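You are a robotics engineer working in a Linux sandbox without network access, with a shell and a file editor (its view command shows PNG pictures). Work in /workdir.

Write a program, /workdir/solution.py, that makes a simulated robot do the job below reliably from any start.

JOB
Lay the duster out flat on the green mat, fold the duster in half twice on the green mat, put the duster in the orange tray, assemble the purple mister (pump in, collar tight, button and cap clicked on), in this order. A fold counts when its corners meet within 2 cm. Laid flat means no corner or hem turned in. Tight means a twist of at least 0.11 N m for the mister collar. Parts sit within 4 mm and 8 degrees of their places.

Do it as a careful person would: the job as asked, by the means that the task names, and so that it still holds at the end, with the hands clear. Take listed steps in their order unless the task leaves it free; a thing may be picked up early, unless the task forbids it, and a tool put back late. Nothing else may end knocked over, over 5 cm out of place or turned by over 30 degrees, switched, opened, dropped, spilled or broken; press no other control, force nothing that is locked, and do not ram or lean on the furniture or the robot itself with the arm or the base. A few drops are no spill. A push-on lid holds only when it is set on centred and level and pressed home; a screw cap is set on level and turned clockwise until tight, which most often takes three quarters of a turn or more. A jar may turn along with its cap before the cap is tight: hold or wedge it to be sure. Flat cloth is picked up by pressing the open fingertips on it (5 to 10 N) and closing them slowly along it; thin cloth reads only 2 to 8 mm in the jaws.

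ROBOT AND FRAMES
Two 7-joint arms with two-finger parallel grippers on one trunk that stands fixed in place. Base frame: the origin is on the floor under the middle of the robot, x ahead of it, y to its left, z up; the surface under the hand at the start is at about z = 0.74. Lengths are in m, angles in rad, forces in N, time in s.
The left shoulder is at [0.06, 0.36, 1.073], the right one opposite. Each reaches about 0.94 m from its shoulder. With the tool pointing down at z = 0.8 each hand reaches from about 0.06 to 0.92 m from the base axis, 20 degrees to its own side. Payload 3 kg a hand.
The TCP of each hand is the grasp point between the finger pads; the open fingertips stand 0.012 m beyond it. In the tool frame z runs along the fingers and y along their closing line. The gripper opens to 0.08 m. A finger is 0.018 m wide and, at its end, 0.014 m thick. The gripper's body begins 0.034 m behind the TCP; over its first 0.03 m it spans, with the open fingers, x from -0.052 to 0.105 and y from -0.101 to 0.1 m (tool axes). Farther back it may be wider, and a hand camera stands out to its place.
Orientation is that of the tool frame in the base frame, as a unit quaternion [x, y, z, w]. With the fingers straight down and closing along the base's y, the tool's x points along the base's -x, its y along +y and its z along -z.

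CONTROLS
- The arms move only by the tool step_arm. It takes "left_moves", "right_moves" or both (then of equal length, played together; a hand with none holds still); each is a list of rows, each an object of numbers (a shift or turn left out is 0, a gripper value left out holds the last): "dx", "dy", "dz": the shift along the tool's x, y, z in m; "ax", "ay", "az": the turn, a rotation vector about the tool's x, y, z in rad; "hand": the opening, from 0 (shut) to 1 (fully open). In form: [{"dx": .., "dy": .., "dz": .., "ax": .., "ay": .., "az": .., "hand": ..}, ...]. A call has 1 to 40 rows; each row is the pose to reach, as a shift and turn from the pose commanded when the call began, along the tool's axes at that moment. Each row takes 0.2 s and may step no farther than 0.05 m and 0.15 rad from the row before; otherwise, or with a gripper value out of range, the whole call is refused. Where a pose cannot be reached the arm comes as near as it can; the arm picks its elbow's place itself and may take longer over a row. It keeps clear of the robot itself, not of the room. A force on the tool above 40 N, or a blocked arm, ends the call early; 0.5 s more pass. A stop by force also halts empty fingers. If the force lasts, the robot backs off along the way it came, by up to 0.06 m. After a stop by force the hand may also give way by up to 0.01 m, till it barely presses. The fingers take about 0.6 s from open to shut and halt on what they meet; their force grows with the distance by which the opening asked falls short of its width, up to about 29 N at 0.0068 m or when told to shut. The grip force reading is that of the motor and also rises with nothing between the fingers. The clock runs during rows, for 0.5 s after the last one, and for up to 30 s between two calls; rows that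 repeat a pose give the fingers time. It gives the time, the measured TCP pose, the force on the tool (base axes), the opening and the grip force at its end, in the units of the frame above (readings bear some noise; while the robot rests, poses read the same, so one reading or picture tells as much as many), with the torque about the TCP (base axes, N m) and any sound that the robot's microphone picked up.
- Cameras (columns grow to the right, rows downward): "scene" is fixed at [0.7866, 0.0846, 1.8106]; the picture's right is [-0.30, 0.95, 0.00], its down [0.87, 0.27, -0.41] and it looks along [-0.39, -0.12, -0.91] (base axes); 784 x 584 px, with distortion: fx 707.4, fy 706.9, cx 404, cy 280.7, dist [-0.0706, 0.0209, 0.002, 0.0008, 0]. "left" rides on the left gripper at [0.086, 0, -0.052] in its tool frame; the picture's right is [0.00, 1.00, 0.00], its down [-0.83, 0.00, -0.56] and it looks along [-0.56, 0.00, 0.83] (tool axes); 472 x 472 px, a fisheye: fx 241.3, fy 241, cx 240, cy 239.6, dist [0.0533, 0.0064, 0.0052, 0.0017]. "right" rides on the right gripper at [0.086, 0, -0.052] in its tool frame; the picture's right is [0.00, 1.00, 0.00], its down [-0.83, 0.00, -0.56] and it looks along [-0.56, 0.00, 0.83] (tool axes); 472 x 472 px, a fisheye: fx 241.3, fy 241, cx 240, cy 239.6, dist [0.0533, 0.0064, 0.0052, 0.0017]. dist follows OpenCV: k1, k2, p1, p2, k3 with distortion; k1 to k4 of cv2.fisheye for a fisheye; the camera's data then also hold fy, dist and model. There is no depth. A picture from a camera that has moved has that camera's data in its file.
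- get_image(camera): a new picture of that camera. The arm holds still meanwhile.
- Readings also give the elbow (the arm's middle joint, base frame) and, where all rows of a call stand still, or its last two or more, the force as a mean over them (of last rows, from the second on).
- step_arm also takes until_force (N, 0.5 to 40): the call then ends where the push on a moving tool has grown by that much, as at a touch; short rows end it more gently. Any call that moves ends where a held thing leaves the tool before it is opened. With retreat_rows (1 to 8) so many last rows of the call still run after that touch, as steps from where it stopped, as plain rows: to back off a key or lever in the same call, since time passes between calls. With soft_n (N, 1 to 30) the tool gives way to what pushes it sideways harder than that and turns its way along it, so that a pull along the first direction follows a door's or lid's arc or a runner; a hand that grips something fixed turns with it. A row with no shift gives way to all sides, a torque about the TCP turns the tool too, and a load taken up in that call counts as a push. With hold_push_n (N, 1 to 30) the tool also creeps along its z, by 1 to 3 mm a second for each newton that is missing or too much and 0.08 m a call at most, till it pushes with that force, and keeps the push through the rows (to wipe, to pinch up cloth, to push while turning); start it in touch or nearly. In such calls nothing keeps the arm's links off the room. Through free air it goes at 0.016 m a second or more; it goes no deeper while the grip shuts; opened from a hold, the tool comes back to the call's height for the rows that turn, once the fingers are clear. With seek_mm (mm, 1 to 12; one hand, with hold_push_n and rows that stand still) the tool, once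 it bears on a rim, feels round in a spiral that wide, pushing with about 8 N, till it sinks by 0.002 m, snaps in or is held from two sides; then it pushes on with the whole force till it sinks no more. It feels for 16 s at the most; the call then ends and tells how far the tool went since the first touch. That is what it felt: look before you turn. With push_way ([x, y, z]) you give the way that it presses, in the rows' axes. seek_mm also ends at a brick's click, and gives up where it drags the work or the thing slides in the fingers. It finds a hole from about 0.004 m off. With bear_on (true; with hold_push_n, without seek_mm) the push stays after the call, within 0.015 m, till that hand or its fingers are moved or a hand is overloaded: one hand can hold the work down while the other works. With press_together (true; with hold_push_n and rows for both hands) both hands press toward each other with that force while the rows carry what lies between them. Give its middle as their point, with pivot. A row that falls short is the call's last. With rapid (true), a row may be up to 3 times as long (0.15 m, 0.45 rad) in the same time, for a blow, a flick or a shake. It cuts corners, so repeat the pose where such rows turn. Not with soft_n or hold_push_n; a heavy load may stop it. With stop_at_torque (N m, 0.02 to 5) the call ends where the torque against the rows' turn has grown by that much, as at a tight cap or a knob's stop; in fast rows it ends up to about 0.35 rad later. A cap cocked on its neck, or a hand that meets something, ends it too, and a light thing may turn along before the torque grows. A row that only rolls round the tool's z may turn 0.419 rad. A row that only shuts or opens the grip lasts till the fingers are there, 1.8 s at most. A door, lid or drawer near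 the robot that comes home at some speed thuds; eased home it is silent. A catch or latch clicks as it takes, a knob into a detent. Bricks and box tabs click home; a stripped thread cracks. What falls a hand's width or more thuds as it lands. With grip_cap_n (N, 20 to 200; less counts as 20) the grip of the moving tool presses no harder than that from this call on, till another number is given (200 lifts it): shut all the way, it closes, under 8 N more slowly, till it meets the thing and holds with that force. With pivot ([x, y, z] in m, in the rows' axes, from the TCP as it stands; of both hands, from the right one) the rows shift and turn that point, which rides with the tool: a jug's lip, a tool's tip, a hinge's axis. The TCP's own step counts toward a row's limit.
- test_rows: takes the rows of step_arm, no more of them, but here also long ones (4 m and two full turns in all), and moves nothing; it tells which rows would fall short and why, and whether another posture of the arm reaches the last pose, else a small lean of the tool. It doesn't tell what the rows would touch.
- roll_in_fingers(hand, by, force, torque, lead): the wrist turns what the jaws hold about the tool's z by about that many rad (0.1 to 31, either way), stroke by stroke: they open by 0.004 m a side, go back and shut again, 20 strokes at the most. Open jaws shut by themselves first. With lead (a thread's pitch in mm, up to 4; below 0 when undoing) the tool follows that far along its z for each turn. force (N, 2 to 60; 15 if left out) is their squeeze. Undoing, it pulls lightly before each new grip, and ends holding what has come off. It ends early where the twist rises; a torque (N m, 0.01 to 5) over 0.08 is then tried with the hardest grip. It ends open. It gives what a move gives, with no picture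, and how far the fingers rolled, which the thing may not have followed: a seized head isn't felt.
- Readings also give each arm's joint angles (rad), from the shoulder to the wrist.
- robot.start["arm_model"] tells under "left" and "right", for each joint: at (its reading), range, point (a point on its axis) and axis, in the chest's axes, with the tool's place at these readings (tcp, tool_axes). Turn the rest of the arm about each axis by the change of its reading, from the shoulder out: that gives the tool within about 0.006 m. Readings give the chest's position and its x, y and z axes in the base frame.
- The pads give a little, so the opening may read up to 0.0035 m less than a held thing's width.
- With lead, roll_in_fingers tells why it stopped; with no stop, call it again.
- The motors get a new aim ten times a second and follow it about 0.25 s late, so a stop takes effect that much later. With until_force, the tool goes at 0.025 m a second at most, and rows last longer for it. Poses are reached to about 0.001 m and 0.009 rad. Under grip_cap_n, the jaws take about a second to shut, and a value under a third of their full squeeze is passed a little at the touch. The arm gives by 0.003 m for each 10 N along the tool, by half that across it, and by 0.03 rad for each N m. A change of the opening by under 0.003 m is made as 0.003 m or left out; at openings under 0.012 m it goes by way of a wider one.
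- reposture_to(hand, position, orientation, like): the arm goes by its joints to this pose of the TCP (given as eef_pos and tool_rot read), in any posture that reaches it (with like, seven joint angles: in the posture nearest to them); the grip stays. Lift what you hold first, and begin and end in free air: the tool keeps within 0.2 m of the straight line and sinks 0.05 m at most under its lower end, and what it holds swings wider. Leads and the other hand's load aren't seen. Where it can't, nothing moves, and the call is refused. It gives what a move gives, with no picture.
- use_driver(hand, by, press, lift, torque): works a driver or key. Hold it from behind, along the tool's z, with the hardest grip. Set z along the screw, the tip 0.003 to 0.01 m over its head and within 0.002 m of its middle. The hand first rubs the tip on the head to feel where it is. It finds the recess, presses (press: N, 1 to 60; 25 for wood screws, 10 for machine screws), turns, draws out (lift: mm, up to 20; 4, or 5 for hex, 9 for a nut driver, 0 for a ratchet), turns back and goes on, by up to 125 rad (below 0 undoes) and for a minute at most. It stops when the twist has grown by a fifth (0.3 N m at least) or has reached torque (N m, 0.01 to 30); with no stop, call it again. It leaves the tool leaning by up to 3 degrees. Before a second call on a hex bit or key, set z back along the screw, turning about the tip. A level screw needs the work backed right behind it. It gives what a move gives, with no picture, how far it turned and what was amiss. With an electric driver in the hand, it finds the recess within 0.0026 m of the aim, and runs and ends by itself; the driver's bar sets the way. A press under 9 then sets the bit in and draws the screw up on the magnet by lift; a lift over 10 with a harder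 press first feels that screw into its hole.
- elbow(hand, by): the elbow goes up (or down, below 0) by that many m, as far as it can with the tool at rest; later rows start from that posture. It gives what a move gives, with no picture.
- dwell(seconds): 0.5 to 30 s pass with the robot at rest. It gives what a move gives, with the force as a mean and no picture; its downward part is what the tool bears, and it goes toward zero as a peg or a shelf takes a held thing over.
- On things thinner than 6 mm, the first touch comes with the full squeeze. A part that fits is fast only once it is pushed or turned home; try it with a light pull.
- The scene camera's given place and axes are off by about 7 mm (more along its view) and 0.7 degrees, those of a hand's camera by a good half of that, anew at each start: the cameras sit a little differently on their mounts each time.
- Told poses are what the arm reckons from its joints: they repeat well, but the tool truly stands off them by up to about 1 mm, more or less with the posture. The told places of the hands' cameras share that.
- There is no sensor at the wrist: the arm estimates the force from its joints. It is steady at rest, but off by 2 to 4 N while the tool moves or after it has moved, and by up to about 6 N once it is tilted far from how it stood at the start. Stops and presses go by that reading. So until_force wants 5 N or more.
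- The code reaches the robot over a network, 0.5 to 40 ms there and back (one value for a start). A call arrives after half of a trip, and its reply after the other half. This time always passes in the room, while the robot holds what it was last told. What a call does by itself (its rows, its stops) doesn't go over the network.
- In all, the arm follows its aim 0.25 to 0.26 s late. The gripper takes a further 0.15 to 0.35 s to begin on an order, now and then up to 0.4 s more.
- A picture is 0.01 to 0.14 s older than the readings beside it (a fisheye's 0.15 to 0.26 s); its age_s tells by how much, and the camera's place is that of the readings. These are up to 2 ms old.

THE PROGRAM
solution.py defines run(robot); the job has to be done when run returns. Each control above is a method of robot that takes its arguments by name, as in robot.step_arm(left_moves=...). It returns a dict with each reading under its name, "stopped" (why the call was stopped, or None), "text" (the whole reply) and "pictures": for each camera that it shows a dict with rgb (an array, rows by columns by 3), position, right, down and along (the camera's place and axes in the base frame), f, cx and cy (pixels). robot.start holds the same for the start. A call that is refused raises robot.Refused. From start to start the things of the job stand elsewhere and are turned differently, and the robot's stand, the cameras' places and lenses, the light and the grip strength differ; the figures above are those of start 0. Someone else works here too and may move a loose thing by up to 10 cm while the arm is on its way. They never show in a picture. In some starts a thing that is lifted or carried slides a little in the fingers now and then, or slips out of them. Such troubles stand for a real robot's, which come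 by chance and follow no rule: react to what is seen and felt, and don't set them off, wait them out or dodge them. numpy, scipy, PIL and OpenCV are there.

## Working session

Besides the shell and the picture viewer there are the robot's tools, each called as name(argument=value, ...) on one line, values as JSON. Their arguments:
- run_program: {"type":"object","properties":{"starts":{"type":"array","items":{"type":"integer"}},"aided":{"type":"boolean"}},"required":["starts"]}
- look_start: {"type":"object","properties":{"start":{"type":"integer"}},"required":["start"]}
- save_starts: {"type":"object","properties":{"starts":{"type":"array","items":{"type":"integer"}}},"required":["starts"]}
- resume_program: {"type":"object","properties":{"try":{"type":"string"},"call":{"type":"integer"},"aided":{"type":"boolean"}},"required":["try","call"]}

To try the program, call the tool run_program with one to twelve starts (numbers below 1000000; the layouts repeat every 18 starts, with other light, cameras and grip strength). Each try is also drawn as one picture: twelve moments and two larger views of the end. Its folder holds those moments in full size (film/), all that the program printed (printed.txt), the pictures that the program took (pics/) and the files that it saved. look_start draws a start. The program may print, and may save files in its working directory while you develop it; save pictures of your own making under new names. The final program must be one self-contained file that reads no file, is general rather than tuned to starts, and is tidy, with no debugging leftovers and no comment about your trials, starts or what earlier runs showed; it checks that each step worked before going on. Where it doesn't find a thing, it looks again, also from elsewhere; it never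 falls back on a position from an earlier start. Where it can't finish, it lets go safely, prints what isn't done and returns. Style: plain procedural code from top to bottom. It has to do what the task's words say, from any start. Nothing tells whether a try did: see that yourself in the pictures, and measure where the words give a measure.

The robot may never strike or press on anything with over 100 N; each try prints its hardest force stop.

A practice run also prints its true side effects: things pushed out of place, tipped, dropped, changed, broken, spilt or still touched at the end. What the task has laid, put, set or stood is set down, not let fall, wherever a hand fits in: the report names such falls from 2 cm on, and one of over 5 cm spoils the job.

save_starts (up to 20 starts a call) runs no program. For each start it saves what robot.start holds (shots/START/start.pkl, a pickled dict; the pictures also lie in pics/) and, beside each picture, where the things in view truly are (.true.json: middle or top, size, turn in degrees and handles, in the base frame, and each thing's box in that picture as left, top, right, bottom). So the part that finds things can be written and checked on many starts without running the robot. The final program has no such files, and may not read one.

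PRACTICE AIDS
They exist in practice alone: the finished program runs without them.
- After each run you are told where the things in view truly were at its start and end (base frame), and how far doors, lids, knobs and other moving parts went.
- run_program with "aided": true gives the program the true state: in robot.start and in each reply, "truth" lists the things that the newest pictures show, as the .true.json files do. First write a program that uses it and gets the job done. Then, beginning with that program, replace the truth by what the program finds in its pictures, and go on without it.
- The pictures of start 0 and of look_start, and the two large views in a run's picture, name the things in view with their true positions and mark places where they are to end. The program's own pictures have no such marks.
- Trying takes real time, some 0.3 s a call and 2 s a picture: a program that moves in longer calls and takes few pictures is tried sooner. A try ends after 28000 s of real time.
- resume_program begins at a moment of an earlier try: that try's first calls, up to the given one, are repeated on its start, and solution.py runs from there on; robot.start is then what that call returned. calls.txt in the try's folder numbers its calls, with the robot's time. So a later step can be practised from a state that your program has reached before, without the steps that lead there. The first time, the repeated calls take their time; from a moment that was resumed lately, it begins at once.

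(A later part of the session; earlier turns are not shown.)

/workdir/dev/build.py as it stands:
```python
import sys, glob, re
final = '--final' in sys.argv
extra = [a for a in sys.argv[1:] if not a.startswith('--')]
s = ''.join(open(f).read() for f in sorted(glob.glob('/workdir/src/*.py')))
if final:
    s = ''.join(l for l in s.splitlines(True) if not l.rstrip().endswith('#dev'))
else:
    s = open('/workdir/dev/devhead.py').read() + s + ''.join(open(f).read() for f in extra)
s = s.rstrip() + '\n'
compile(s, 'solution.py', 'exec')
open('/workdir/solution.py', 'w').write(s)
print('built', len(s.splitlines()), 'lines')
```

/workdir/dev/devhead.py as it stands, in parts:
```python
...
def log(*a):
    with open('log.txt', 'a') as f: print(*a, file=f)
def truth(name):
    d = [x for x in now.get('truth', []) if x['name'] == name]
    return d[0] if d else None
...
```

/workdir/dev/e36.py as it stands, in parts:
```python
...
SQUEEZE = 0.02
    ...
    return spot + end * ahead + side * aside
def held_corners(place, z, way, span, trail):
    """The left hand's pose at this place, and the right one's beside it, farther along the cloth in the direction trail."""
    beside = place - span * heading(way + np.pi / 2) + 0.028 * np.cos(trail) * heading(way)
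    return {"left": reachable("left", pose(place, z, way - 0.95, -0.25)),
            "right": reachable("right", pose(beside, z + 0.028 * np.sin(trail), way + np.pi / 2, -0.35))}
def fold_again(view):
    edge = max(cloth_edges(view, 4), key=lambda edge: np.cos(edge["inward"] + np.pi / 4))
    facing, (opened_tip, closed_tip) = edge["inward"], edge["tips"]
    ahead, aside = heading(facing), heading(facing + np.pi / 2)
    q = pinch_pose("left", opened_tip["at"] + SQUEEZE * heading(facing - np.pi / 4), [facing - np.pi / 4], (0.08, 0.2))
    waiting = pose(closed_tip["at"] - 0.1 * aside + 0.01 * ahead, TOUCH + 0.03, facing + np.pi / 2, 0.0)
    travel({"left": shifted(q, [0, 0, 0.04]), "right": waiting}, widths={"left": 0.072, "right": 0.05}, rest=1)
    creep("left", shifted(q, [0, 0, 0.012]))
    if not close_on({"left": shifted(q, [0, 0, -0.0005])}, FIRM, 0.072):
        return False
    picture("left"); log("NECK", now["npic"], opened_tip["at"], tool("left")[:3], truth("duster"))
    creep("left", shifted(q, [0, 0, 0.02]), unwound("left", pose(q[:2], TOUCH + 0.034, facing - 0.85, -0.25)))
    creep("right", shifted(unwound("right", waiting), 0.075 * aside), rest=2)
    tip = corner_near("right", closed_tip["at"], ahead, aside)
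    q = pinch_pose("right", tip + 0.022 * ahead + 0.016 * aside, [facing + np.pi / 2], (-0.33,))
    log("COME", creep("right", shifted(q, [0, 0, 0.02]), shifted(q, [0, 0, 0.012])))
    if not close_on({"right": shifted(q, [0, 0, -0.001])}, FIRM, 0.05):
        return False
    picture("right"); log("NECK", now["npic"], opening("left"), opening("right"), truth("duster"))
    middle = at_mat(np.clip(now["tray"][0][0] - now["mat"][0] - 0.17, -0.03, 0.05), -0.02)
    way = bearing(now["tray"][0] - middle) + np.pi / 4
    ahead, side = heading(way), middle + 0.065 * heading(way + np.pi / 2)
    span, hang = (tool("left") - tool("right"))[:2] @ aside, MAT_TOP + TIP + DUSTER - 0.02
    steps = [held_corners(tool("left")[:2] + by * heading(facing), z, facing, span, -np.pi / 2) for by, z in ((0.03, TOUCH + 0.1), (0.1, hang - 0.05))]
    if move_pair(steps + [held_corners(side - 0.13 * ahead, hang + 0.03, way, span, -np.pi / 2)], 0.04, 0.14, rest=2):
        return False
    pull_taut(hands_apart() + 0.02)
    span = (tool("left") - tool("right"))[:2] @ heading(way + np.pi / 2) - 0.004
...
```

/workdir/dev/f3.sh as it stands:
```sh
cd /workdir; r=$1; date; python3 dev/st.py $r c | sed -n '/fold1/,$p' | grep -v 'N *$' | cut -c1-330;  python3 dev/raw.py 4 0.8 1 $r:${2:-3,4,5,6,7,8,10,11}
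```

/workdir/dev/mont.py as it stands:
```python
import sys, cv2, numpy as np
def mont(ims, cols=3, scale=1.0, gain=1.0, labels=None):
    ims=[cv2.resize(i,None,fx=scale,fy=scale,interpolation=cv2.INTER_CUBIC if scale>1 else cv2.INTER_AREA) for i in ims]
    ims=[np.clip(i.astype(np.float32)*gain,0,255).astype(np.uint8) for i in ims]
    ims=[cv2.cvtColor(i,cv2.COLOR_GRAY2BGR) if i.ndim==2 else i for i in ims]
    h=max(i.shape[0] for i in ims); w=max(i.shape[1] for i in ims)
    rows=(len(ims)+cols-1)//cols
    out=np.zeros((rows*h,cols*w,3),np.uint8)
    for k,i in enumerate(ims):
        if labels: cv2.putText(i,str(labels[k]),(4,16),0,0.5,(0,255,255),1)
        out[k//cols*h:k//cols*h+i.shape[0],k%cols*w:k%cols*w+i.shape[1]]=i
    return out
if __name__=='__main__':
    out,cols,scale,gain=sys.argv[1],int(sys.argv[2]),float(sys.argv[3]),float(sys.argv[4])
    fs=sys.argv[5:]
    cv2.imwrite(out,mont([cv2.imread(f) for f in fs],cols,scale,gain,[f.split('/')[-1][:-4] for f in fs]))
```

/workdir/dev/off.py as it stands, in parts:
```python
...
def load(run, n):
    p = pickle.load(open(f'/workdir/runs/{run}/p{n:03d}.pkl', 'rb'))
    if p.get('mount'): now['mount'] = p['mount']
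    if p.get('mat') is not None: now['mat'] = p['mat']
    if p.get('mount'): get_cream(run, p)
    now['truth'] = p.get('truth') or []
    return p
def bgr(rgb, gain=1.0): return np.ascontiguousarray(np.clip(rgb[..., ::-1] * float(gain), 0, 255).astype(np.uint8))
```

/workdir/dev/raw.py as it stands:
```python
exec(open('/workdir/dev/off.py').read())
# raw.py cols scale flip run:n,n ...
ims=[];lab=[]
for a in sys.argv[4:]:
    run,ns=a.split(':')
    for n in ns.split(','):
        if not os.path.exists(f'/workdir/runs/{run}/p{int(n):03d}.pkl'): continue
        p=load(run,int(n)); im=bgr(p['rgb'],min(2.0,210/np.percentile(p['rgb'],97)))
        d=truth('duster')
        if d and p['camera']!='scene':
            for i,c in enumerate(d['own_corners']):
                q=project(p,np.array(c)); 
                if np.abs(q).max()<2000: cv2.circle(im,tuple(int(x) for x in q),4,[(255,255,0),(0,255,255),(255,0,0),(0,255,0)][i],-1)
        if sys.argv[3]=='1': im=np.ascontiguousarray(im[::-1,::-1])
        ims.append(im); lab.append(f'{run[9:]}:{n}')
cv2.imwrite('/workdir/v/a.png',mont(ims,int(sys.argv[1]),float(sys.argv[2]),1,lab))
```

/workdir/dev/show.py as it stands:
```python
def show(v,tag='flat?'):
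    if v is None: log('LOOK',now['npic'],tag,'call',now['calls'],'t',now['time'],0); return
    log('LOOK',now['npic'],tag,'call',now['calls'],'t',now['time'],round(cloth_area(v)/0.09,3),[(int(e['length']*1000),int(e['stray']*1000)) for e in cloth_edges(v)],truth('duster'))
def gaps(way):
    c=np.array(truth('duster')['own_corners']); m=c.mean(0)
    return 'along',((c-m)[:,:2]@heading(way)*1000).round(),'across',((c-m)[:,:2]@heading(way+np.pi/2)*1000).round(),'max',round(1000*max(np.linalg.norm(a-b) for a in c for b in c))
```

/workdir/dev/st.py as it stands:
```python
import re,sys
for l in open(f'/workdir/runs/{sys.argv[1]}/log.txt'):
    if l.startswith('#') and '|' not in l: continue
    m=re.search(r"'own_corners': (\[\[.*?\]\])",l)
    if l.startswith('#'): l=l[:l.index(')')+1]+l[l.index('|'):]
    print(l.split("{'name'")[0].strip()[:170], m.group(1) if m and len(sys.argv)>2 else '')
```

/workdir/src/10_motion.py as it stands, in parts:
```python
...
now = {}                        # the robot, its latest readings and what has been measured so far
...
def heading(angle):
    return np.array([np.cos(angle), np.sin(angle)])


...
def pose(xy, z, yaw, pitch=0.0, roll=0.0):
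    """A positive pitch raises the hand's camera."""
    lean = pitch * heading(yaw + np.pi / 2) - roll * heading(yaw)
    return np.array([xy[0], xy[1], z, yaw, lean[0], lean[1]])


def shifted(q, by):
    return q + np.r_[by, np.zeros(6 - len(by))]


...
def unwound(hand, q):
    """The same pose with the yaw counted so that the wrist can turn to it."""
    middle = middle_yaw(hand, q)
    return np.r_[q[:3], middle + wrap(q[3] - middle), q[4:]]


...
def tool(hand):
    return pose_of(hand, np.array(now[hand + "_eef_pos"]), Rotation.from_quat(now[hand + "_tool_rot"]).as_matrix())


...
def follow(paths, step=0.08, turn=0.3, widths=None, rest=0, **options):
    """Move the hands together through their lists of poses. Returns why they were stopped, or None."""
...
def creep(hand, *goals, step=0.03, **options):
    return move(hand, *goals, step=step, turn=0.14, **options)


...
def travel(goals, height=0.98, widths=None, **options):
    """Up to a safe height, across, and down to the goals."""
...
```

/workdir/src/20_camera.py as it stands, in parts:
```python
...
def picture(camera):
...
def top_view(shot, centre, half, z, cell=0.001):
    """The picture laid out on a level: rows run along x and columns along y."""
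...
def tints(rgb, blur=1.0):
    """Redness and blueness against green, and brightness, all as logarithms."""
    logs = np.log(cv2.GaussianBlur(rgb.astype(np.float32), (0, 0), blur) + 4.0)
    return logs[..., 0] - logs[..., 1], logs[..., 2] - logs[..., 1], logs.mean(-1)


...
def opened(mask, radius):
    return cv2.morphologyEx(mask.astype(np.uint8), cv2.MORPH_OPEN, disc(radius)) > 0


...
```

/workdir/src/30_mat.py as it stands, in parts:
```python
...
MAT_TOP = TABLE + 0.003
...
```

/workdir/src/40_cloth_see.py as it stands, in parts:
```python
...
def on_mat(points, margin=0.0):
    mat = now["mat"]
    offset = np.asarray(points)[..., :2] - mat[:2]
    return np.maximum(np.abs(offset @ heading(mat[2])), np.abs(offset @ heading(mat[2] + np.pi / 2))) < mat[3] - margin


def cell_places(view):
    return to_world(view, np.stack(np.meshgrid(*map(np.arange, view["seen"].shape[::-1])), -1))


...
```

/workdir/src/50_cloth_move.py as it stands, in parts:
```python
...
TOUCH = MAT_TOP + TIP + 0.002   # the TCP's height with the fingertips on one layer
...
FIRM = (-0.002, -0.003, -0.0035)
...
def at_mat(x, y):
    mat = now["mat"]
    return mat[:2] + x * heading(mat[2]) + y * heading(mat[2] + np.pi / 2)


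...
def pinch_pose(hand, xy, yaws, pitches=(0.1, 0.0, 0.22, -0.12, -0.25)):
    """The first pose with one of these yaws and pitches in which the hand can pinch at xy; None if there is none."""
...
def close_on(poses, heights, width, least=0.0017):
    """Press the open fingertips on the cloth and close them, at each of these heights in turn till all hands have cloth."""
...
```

resume_program(try="050_start9", call=153, aided=true)

```text
start 9: the program ran to its end; ended at 296 s after 45 calls; force stops 2, the hardest at 40 N; side effects: duster is still touched; picture: runs/074_start9/film.png
truly, at the start (base frame, m): duster middle [0.632, 0.084, 0.76], its own corners [[0.596, 0.028, 0.744], [0.551, 0.072, 0.774], [0.686, 0.109, 0.744], [0.741, 0.04, 0.744]], 24% lying open; green mat top [0.625, 0.118, 0.743], turned 90.0 degrees; duster tray top [0.766, -0.209, 0.744], turned -81.0 degrees; mister pump middle [0.559, -0.285, 0.817], turned -90.0 degrees; mister collar middle [0.422, -0.099, 0.752], turned 136.0 degrees; spray button middle [0.459, -0.221, 0.756], turned 178.0 degrees; mister cap middle [0.508, -0.305, 0.762], turned -110.0 degrees; salt pot middle [0.555, -0.375, 0.767], turned 90.0 degrees; turmeric pot middle [0.475, -0.375, 0.767], turned 90.0 degrees; coriander pot middle [0.635, -0.375, 0.767], turned 90.0 degrees; pepper pot middle [0.555, -0.457, 0.767], turned 90.0 degrees; cardamom pot middle [0.475, -0.457, 0.767], turned 90.0 degrees; mister bottle middle [0.54, -0.138, 0.81], turned -90.0 degrees; chilli pot middle [0.635, -0.457, 0.767], turned 90.0 degrees; mister board middle [0.525, -0.2, 0.786], turned -90.0 degrees; cumin pot middle [0.715, -0.375, 0.767], turned 90.0 degrees
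truly, at the end (base frame, m): duster middle [0.607, 0.124, 0.756], its own corners [[0.759, 0.076, 0.748], [0.757, 0.069, 0.748], [0.55, 0.26, 0.78], [0.551, 0.262, 0.785]], 46% lying open; green mat top [0.625, 0.118, 0.743], turned 90.0 degrees; duster tray top [0.766, -0.209, 0.744], turned -81.0 degrees; mister pump middle [0.559, -0.285, 0.817], turned -90.0 degrees; mister collar middle [0.422, -0.099, 0.752], turned 136.0 degrees; spray button middle [0.459, -0.221, 0.756], turned 178.0 degrees; mister cap middle [0.508, -0.305, 0.762], turned -110.0 degrees; blue tape gun middle [0.618, 0.384, 0.769], turned 0.0 degrees; brown carton right wall middle [0.585, 0.54, 0.744], turned to 2.0 degrees (shut 90.0, open 0.0); brown carton right bottom flap middle [0.5, 0.54, 0.744], turned to -0.0 degrees (shut 90.0, open 0.0); brown carton right top flap middle [0.67, 0.54, 0.744], turned to -0.0 degrees (shut 90.0, open 0.0); mister bottle middle [0.54, -0.138, 0.81], turned -90.0 degrees; brown carton back wall middle [0.585, 0.57, 0.751], turned to 178.0 degrees (shut 90.0, open 0.0); brown carton back bottom flap middle [0.496, 0.57, 0.751], turned to 0.0 degrees (shut 90.0, open 0.0); brown carton back top flap middle [0.674, 0.57, 0.751], turned to 0.0 degrees (shut 90.0, open 0.0); mister board middle [0.525, -0.2, 0.786], turned -90.0 degrees
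truly, parts that move: brown carton right wall turns from 90 (shut) to 0 (open) degrees: 2 at the start, 2 to 2 on the way, 2 at the end; brown carton right top flap turns from 90 (shut) to 0 (open) degrees: -0 at the start, -0 to -0 on the way, -0 at the end; brown carton right bottom flap turns from 90 (shut) to 0 (open) degrees: -0 at the start, -0 to -0 on the way, -0 at the end; brown carton back wall turns from 90 (shut) to 0 (open) degrees: 178 at the start, 178 to 178 on the way, 178 at the end; brown carton back bottom flap turns from 90 (shut) to 0 (open) degrees: 0 at the start, 0 to 0 on the way, 0 at the end; brown carton back top flap turns from 90 (shut) to 0 (open) degrees: 0 at the start, 0 to 0 on the way, 0 at the end
```

```bash
cd /workdir; dev/f3.sh 074_start9 4,5,6,7,9,10,11,12
```

```text
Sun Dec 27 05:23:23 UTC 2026
LOOK 2 fold1 call 22 t 266.2 0.521 [(153, 4), (305, 2), (152, 2), (305, 2)] [[0.762, 0.069, 0.748], [0.76, 0.063, 0.748], [0.55, 0.274, 0.744], [0.552, 0.274, 0.749]]
#28 t=277.7 (4s)| stops so far: 1, the hardest at 40 N stopped in row 1 (left hand): the force on the tool passed its limit at 40 N (the readings are from after the stop) 
PINCH -0.002 [('left', 0.7558, 0.0026, 0.4)] 
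NECK 3 [0.55042657 0.27947545] [0.549  0.2597 0.7558] [[0.761, 0.073, 0.748], [0.759, 0.066, 0.748], [0.549, 0.263, 0.746], [0.55, 0.264, 0.751]]
#32 t=280.9 (3s)| right hand out of reach, approached as far as the arm can: row 3 (row 3: the arm would meet the other arm; short by 0.01 m and 0.0 rad) stops so far: 1, 
COME None 
PINCH -0.002 [('right', 0.7575, 0.0, 5.3)] 
PINCH -0.003 [('right', 0.7574, 0.0, 7.7)] 
#42 t=293.9 (3s)| stops so far: 2, the hardest at 40 N stopped in row 1 (right hand): the force on the tool passed its limit at 40 N (the readings are from after the stop 
PINCH -0.0035 [('right', 0.7573, 0.0, 7.5)] 
RESULT MISS fold2 
```

View /workdir/v/a.png

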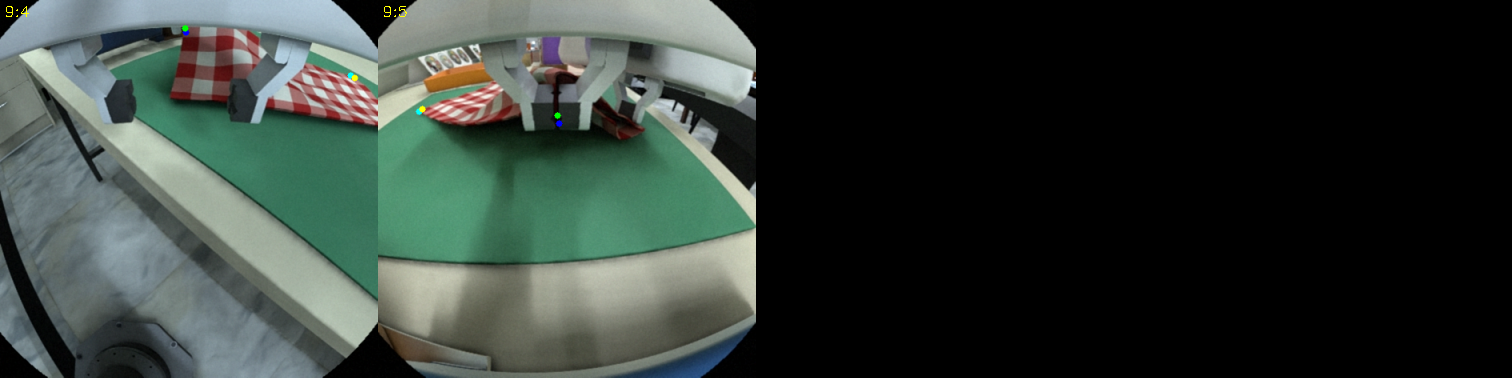

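```bash
cd /workdir; cat dev/off.py; cat > dev/t31.py <<'EOF'
exec(open('/workdir/dev/off.py').read())
def corner_near(shot, spot, ahead, aside):
    view = top_view(shot, spot, 0.06, MAT_TOP + 0.002)
    red = tints(view["rgb"])[0]
    places = (cell_places(view)[opened((red > -0.3) & view["seen"] & on_mat(cell_places(view), 0.004), 2)] - spot) @ np.c_[ahead, aside]
    side = np.percentile(places[(places[:, 0] > 0.0) & (places[:, 0] < 0.04), 1], 1)
    end = np.percentile(places[places[:, 1] < side + 0.025, 0], 1)
    ims.append(cv2.resize(bgr(view['rgb']*view['seen'][...,None]),None,fx=3,fy=3))
    return end, side
ims=[]
for run in ('073_start9','074_start9'):
    p=load(run,4); t=[x for x in p['truth'] if x['name']=='duster'][0]
    spot=np.array([0.4416,0.1697]); A,B=heading(-np.pi/4),heading(np.pi/4)
    print(corner_near(p,spot,A,B),(np.array(t['corners'][0][:2])-spot)@np.c_[A,B],t['corners'],p['tool'].round(3))
    p=load(run,2); t=[x for x in p['truth'] if x['name']=='duster'][0]; print((np.array(t['corners'][0][:2])-spot)@np.c_[A,B])
cv2.imwrite('/workdir/v/a.png',np.hstack(ims))
EOF
python3 dev/t31.py; grep -E "^#3[2-6]" runs/074_start9/log.txt | cut -c1-120
```

```text
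"""exec this for offline work"""
import sys, glob
sys.path.insert(0, '/workdir/dev')
exec(open('/workdir/dev/devhead.py').read() + ''.join(open(f).read() for f in sorted(glob.glob('/workdir/src/*.py'))))
from mont import mont
def log(*a): print(*a)
np.set_printoptions(suppress=True, linewidth=200)
def load(run, n):
    p = pickle.load(open(f'/workdir/runs/{run}/p{n:03d}.pkl', 'rb'))
    if p.get('mount'): now['mount'] = p['mount']
    if p.get('mat') is not None: now['mat'] = p['mat']
    if p.get('mount'): get_cream(run, p)
    now['truth'] = p.get('truth') or []
    return p
def bgr(rgb, gain=1.0): return np.ascontiguousarray(np.clip(rgb[..., ::-1] * float(gain), 0, 255).astype(np.uint8))
(np.float64(-0.003676955262170058), np.float64(0.025745757903002202)) [-0.0013435   0.02312239] [[0.457, 0.187, 0.746], [0.659, -0.033, 0.753], [0.758, 0.076, 0.75], [0.548, 0.264, 0.78]] [ 0.424  0.152  0.787  0.804  0.252 -0.244]
[0.00431335 0.00473762]
(np.float64(-0.0029203510063004552), np.float64(0.030405591591021533)) [-0.0006364   0.02807214] [[0.461, 0.19, 0.749], [0.659, -0.033, 0.755], [0.759, 0.076, 0.748], [0.551, 0.262, 0.785]] [ 0.423  0.14   0.787  0.777 -0.003  0.003]
[0.00360624 0.00685894]
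#32 t=280.9 (3s)  n5  R [0.4233, 0.1399, 0.7869] [0.78, -0.0, 0.0] F[-0.1, -0.2, -1.3] w0.0499 J[0.9, 0.6, 0.0, 1.9, -0.
#33 image right -> p004
#34 t=282.3 (4s)  n4  R [0.4683, 0.1677, 0.7704] [0.78, 0.23, -0.23] F[-0.5, -0.7, 0.3] w0.0499 J[1.0, 0.8, -0.1, 1.9, -
#35 t=283.6 (4s)  n4  R [0.4675, 0.1685, 0.7576] [0.78, 0.24, -0.24] F[-2.5, -2.3, 4.7] w0.0501 J[1.0, 0.8, -0.1, 1.9, -
#36 t=285.5 (5s)  n1  R [0.4678, 0.168, 0.7575] [0.78, 0.23, -0.24] F[-1.4, -3.0, 5.3] w0.0 J[1.0, 0.8, -0.1, 1.9, -0.1,
```

View /workdir/v/a.png

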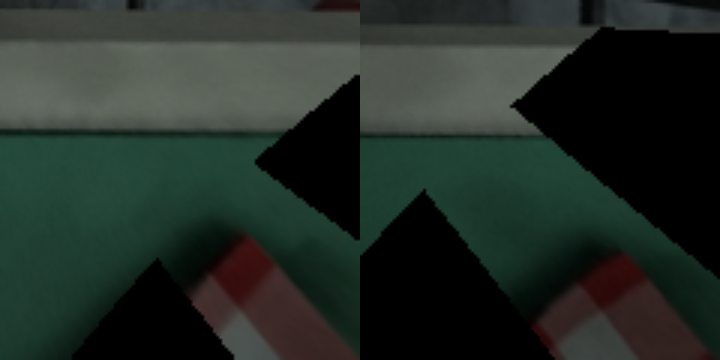

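```bash
cd /workdir; python3 - <<'EOF'
s=open('dev/e36.py').read()
a=s.index('    q = pinch_pose("left", opened_tip'); b=s.index('    middle = at_mat(np.clip')
s=s[:a]+'''    left = unwound("left", pose(opened_tip["at"] + SQUEEZE * heading(facing - np.pi / 4), TOUCH - 0.0005, facing - 0.83, 0.02))
    right = unwound("right", pose(closed_tip["at"] + 0.023 * ahead + 0.013 * aside, TOUCH + 0.0015, facing + np.pi / 2, -0.46))
    travel({"left": shifted(left, [0, 0, 0.04]), "right": shifted(right, np.r_[-0.1 * aside, 0.03])}, widths={"left": 0.072, "right": 0.05}, rest=1)
    log("COME", creep("right", shifted(right, [0, 0, 0.02]), shifted(right, [0, 0, 0.01])), creep("left", shifted(left, [0, 0, 0.012])))
    if not close_on({"left": left, "right": right}, FIRM, 0.06):
        return False
    picture("left"); picture("right"); log("NECK", now["npic"], tool("left")[:3], tool("right")[:3], truth("duster"))
    follow({"left": [unwound("left", pose(left[:2], TOUCH + 0.035, facing - 0.9, -0.15))], "right": [shifted(right, [0, 0, 0.008])]}, 0.02, 0.1)
'''+s[b:]
a=s.index('def corner_near'); b=s.index('def held_corners')
s=s[:a]+s[b:]
open('dev/e36.py','w').write(s)
EOF
cat dev/show.py dev/mh.py dev/e36.py > dev/x.py; python3 dev/build.py dev/x.py
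```

```text
built 1908 lines
```

resume_program(try="050_start9", call=153, aided=true)

```text
start 9: the program ran to its end; ended at 300 s after 52 calls; force stops 1, the hardest at 40 N; side effects: none; picture: runs/075_start9/film.png
truly, at the start (base frame, m): duster middle [0.632, 0.084, 0.76], its own corners [[0.596, 0.028, 0.744], [0.551, 0.072, 0.774], [0.686, 0.109, 0.744], [0.741, 0.04, 0.744]], 24% lying open; green mat top [0.625, 0.118, 0.743], turned 90.0 degrees; duster tray top [0.766, -0.209, 0.744], turned -81.0 degrees; mister pump middle [0.559, -0.285, 0.817], turned -90.0 degrees; mister collar middle [0.422, -0.099, 0.752], turned 136.0 degrees; spray button middle [0.459, -0.221, 0.756], turned 178.0 degrees; mister cap middle [0.508, -0.305, 0.762], turned -110.0 degrees; salt pot middle [0.555, -0.375, 0.767], turned 90.0 degrees; turmeric pot middle [0.475, -0.375, 0.767], turned 90.0 degrees; coriander pot middle [0.635, -0.375, 0.767], turned 90.0 degrees; pepper pot middle [0.555, -0.457, 0.767], turned 90.0 degrees; cardamom pot middle [0.475, -0.457, 0.767], turned 90.0 degrees; mister bottle middle [0.54, -0.138, 0.81], turned -90.0 degrees; chilli pot middle [0.635, -0.457, 0.767], turned 90.0 degrees; mister board middle [0.525, -0.2, 0.786], turned -90.0 degrees; cumin pot middle [0.715, -0.375, 0.767], turned 90.0 degrees
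truly, at the end (base frame, m): duster middle [0.585, 0.117, 0.749], its own corners [[0.558, 0.216, 0.744], [0.54, 0.204, 0.744], [0.554, 0.202, 0.752], [0.551, 0.204, 0.763]], 27% lying open; green mat top [0.625, 0.118, 0.743], turned 90.0 degrees; duster tray top [0.766, -0.209, 0.744], turned -81.0 degrees; mister pump middle [0.559, -0.285, 0.817], turned -90.0 degrees; mister collar middle [0.422, -0.099, 0.752], turned 136.0 degrees; spray button middle [0.459, -0.221, 0.756], turned 178.0 degrees; mister cap middle [0.508, -0.305, 0.762], turned -110.0 degrees; turmeric pot middle [0.475, -0.375, 0.767], turned 90.0 degrees; mister bottle middle [0.54, -0.138, 0.81], turned -90.0 degrees; salt pot middle [0.555, -0.375, 0.767], turned 90.0 degrees; cardamom pot middle [0.475, -0.457, 0.767], turned 90.0 degrees; mister board middle [0.525, -0.2, 0.786], turned -90.0 degrees; pepper pot middle [0.555, -0.457, 0.767], turned 90.0 degrees; coriander pot middle [0.635, -0.375, 0.767], turned 90.0 degrees; blue tape gun middle [0.618, 0.384, 0.769], turned 0.0 degrees; chilli pot middle [0.635, -0.457, 0.767], turned 90.0 degrees
truly, parts that move: brown carton right wall turns from 90 (shut) to 0 (open) degrees: 2 at the start, 2 to 2 on the way, 2 at the end; brown carton right top flap turns from 90 (shut) to 0 (open) degrees: -0 at the start, -0 to -0 on the way, -0 at the end; brown carton right bottom flap turns from 90 (shut) to 0 (open) degrees: -0 at the start, -0 to -0 on the way, -0 at the end; brown carton back wall turns from 90 (shut) to 0 (open) degrees: 178 at the start, 178 to 178 on the way, 178 at the end; brown carton back bottom flap turns from 90 (shut) to 0 (open) degrees: 0 at the start, 0 to 0 on the way, 0 at the end; brown carton back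 top flap turns from 90 (shut) to 0 (open) degrees: 0 at the start, 0 to 0 on the way, 0 at the end
```

```bash
cd /workdir; dev/f3.sh 075_start9 3,4,5,6,8,9,10,11
```

```text
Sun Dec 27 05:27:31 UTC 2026
LOOK 2 fold1 call 22 t 264.2 0.52 [(154, 3), (305, 2), (152, 2), (306, 3)] [[0.762, 0.069, 0.748], [0.759, 0.064, 0.748], [0.548, 0.274, 0.744], [0.551, 0.274, 0.749]]
COME None None 
#29 t=275.8 (5s)| stops so far: 1, the hardest at 40 N stopped in row 1 (left hand): the force on the tool passed its limit at 40 N (the readings are from after the stop) 
PINCH -0.002 [('left', 0.755, 0.0026, 0.2), ('right', 0.7597, 0.003, 0.7)] 
NECK 4 [0.5479 0.2603 0.755 ] [0.4689 0.1646 0.7597] [[0.743, 0.067, 0.748], [0.744, 0.061, 0.749], [0.548, 0.262, 0.753], [0.548, 0.263, 0.759]]
#35 t=281.7 (4s)| stops so far: 1, the hardest at 40 N stopped in row 4 (right hand): the force on the tool changed by as much as was asked; the commanded pose now lies o 
TAUT 0.1284 0.1325 [-0.9, -2.4, -0.6] [0.9, 3.3, 0.1] 0.0026 0.003 
HANGS 5 0.12557255757041272 0.0026 0.003 [[0.494, 0.224, 0.788], [0.5, 0.204, 0.782], [0.489, 0.198, 1.066], [0.491, 0.193, 1.073]]
LAID None 0.0026 0.003 [-1.2, -1.2, -0.7] [0.3, 2.2, -0.2] [[0.557, 0.216, 0.744], [0.54, 0.202, 0.744], [0.685, 0.14, 0.868], [0.687, 0.135, 0.874]]
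TIP 8 left [0.54314358 0.19111075] [(array([0.56522151, 0.2136542 ]), 1.99, np.float64(0.003))] [[0.557, 0.216, 0.744], [0.54, 0.202, 0.744], [0.684, 0.14, 0.867], [0.686, 0.135, 0.874]]
WAY -0.6059285038347453 -0.27988111290649664 
LAID None 0.0026 0.003 [0.7, 0.8, 1.0] [0.3, -0.4, 0.0] [[0.558, 0.216, 0.744], [0.54, 0.203, 0.744], [0.567, 0.199, 0.767], [0.567, 0.194, 0.773]]
SET 10 along [ -7. -15.  10.  13.] across [ 11. -10.   2.  -2.] max 41 [[0.558, 0.216, 0.744], [0.54, 0.203, 0.744], [0.567, 0.199, 0.767], [0.567, 0.194, 0.773]]
LOOK 11 fold2 call 52 t 300.3 0.278 [(150, 8), (161, 3), (154, 1), (157, 10)] [[0.558, 0.216, 0.744], [0.54, 0.204, 0.744], [0.554, 0.202, 0.752], [0.551, 0.204, 0.763]]
RESULT fold2 11 call 52 along [ 3. -9.  5.  1.] across [12. -6. -3. -2.] max 24 
```

View /workdir/v/a.png

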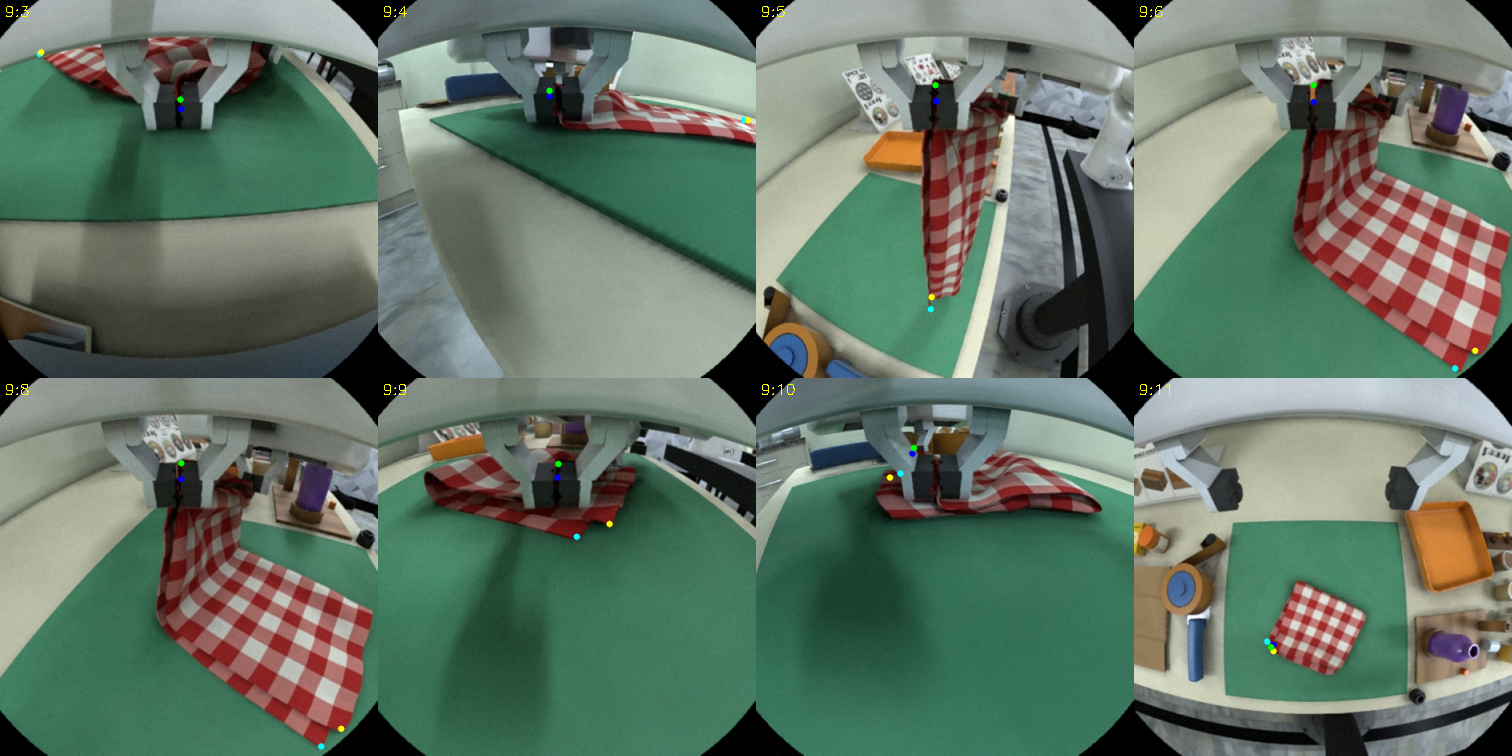

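```bash
cd /workdir; ls src dev; wc -l src/*.py; cat dev/e36.py
```

```text
dev:
base.py
build.py
cam.py
crop.py
devhead.py
e1.py
e10.py
e11.py
e12.py
e13.py
e14.py
e15.py
e16.py
e17.py
e18.py
e19.py
e2.py
e20.py
e21.py
e22.py
e23.py
e3.py
e30.py
e31.py
e32.py
e33.py
e34.py
e35.py
e36.py
e4.py
e5.py
e6.py
e7.py
e8.py
e9.py
f2.sh
f3.sh
k1.py
k2.py
k3.py
k4.py
k5.py
k6.py
lg.sh
looks.sh
m1.py
m2.py
m3.py
m4.py
m5.py
m6.py
m7.py
m8.py
mh.py
ml.sh
mont.py
off.py
old50.py
old50b.py
old50c.py
old50d.py
old70.py
ov.py
own.py
raw.py
show.py
side.py
sl.sh
st.py
sumc.py
t1.py
t10.py
t11.py
t12.py
t13.py
t14.py
t15.py
t16.py
t17.py
t18.py
t19.py
t2.py
t20.py
t21.py
t22.py
t23.py
t3.py
t30.py
t31.py
t4.py
t5.py
t6.py
t7.py
t8.py
t9.py
tell.py
tops.py
x.py

src:
10_motion.py
15_hand.py
20_camera.py
30_mat.py
40_cloth_see.py
50_cloth_move.py
60_mister_see.py
70_mister_move.py
  233 src/10_motion.py
   31 src/15_hand.py
  127 src/20_camera.py
  109 src/30_mat.py
   85 src/40_cloth_see.py
  485 src/50_cloth_move.py
  239 src/60_mister_see.py
  466 src/70_mister_move.py
 1775 total
def quick(robot):
    begin(robot); restore('050_start%d'%start_number(),12)
    now['tray']=(np.array([0.7646,-0.209]),0.157); now['bottle']=np.array([0.5408,-0.1372,0.874,0.0,0.0,1.0])
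    v=cloth_view(picture('left')); show(v)
    fold_once(v)
    v=look_at_duster(); show(v,'fold1')
    return v
SQUEEZE = 0.02
def tip_near(hand, spot, within=0.03):
    view = cloth_view(picture(hand))
    tips = [] if view is None else [tip for tip in cloth_tips(view) if np.linalg.norm(tip["at"] - spot) < within]
    log("TIP", now["npic"], hand, spot, [(t["at"], round(t["angle"], 2), round(t["blunt"], 4)) for t in tips], truth("duster"))
    return min(tips, key=lambda tip: np.linalg.norm(tip["at"] - spot), default=None)
def held_corners(place, z, way, span, trail):
    """The left hand's pose at this place, and the right one's beside it, farther along the cloth in the direction trail."""
    beside = place - span * heading(way + np.pi / 2) + 0.028 * np.cos(trail) * heading(way)
    return {"left": reachable("left", pose(place, z, way - 0.95, -0.25)),
            "right": reachable("right", pose(beside, z + 0.028 * np.sin(trail), way + np.pi / 2, -0.35))}
def fold_again(view):
    edge = max(cloth_edges(view, 4), key=lambda edge: np.cos(edge["inward"] + np.pi / 4))
    facing, (opened_tip, closed_tip) = edge["inward"], edge["tips"]
    ahead, aside = heading(facing), heading(facing + np.pi / 2)
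    left = unwound("left", pose(opened_tip["at"] + SQUEEZE * heading(facing - np.pi / 4), TOUCH - 0.0005, facing - 0.83, 0.02))
    right = unwound("right", pose(closed_tip["at"] + 0.023 * ahead + 0.013 * aside, TOUCH + 0.0015, facing + np.pi / 2, -0.46))
    travel({"left": shifted(left, [0, 0, 0.04]), "right": shifted(right, np.r_[-0.1 * aside, 0.03])}, widths={"left": 0.072, "right": 0.05}, rest=1)
    log("COME", creep("right", shifted(right, [0, 0, 0.02]), shifted(right, [0, 0, 0.01])), creep("left", shifted(left, [0, 0, 0.012])))
    if not close_on({"left": left, "right": right}, FIRM, 0.06):
        return False
    picture("left"); picture("right"); log("NECK", now["npic"], tool("left")[:3], tool("right")[:3], truth("duster"))
    follow({"left": [unwound("left", pose(left[:2], TOUCH + 0.035, facing - 0.9, -0.15))], "right": [shifted(right, [0, 0, 0.008])]}, 0.02, 0.1)
    middle = at_mat(np.clip(now["tray"][0][0] - now["mat"][0] - 0.17, -0.03, 0.05), -0.02)
    way = bearing(now["tray"][0] - middle) + np.pi / 4
    ahead, side = heading(way), middle + 0.065 * heading(way + np.pi / 2)
    span, hang = (tool("left") - tool("right"))[:2] @ aside, MAT_TOP + TIP + DUSTER - 0.02
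    steps = [held_corners(tool("left")[:2] + by * heading(facing), z, facing, span, -np.pi / 2) for by, z in ((0.03, TOUCH + 0.1), (0.1, hang - 0.05))]
    if move_pair(steps + [held_corners(side - 0.13 * ahead, hang + 0.03, way, span, -np.pi / 2)], 0.04, 0.14, rest=2):
        return False
    pull_taut(hands_apart() + 0.02)
    span = (tool("left") - tool("right"))[:2] @ heading(way + np.pi / 2) - 0.004
    picture("left"); log("HANGS", now["npic"], span, opening("left"), opening("right"), truth("duster"))
    arc = laying_arc(side - 0.13 * ahead, side + 0.145 * ahead, hang, TOUCH + 0.095)
    arc = [held_corners(place, z, way, span, trail) for (place, z), trail in zip(arc, np.linspace(-1.6, -2.4, 12))]
    if not lay_down(arc + [held_corners(side + 0.075 * ahead, TOUCH + 0.11, way, span, -np.pi / 2)]):
        return False
    tip = tip_near("left", middle + 0.075 * (heading(way + np.pi / 2) - ahead), 0.06)
    if tip is None:
        return False
    way = (bearing(tip["behind"]) + bearing(tip["ahead"]) + np.pi / 2) / 2
    log("WAY", way, bearing(ahead))
    start, end = tool("left")[:2], tip["at"] + 0.015 * heading(way - np.pi / 4)
    arc = [held_corners(start + (end - start) * share, TOUCH + 0.007 + 0.103 * (1 - share ** 1.3), way, span, (share - 1) * np.pi / 2) for share in np.linspace(0.1, 1.0, 10)]
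    if not lay_down(arc):
        return False
    log("SET", now["npic"], *gaps(way), truth("duster"))
    set_jaws({"left": 0.05, "right": 0.06})
    follow({hand: [shifted(tool(hand), [0, 0, 0.05]), shifted(tool(hand), np.r_[SIDE[hand] * 0.06 * heading(way + np.pi / 2), 0.1])] for hand in HANDS}, 0.04, 0.14)
    return True
def run(robot):
    v=quick(robot); now['peek']=1
    if not fold_again(v):
        log('RESULT MISS fold2'); picture('left'); return
    v=look_at_duster(); show(v,'fold2')
    log('RESULT fold2',now['npic'],'call',now['calls'],*gaps(bearing(now['tray'][0]-now['mat'][:2])+np.pi/4))
```

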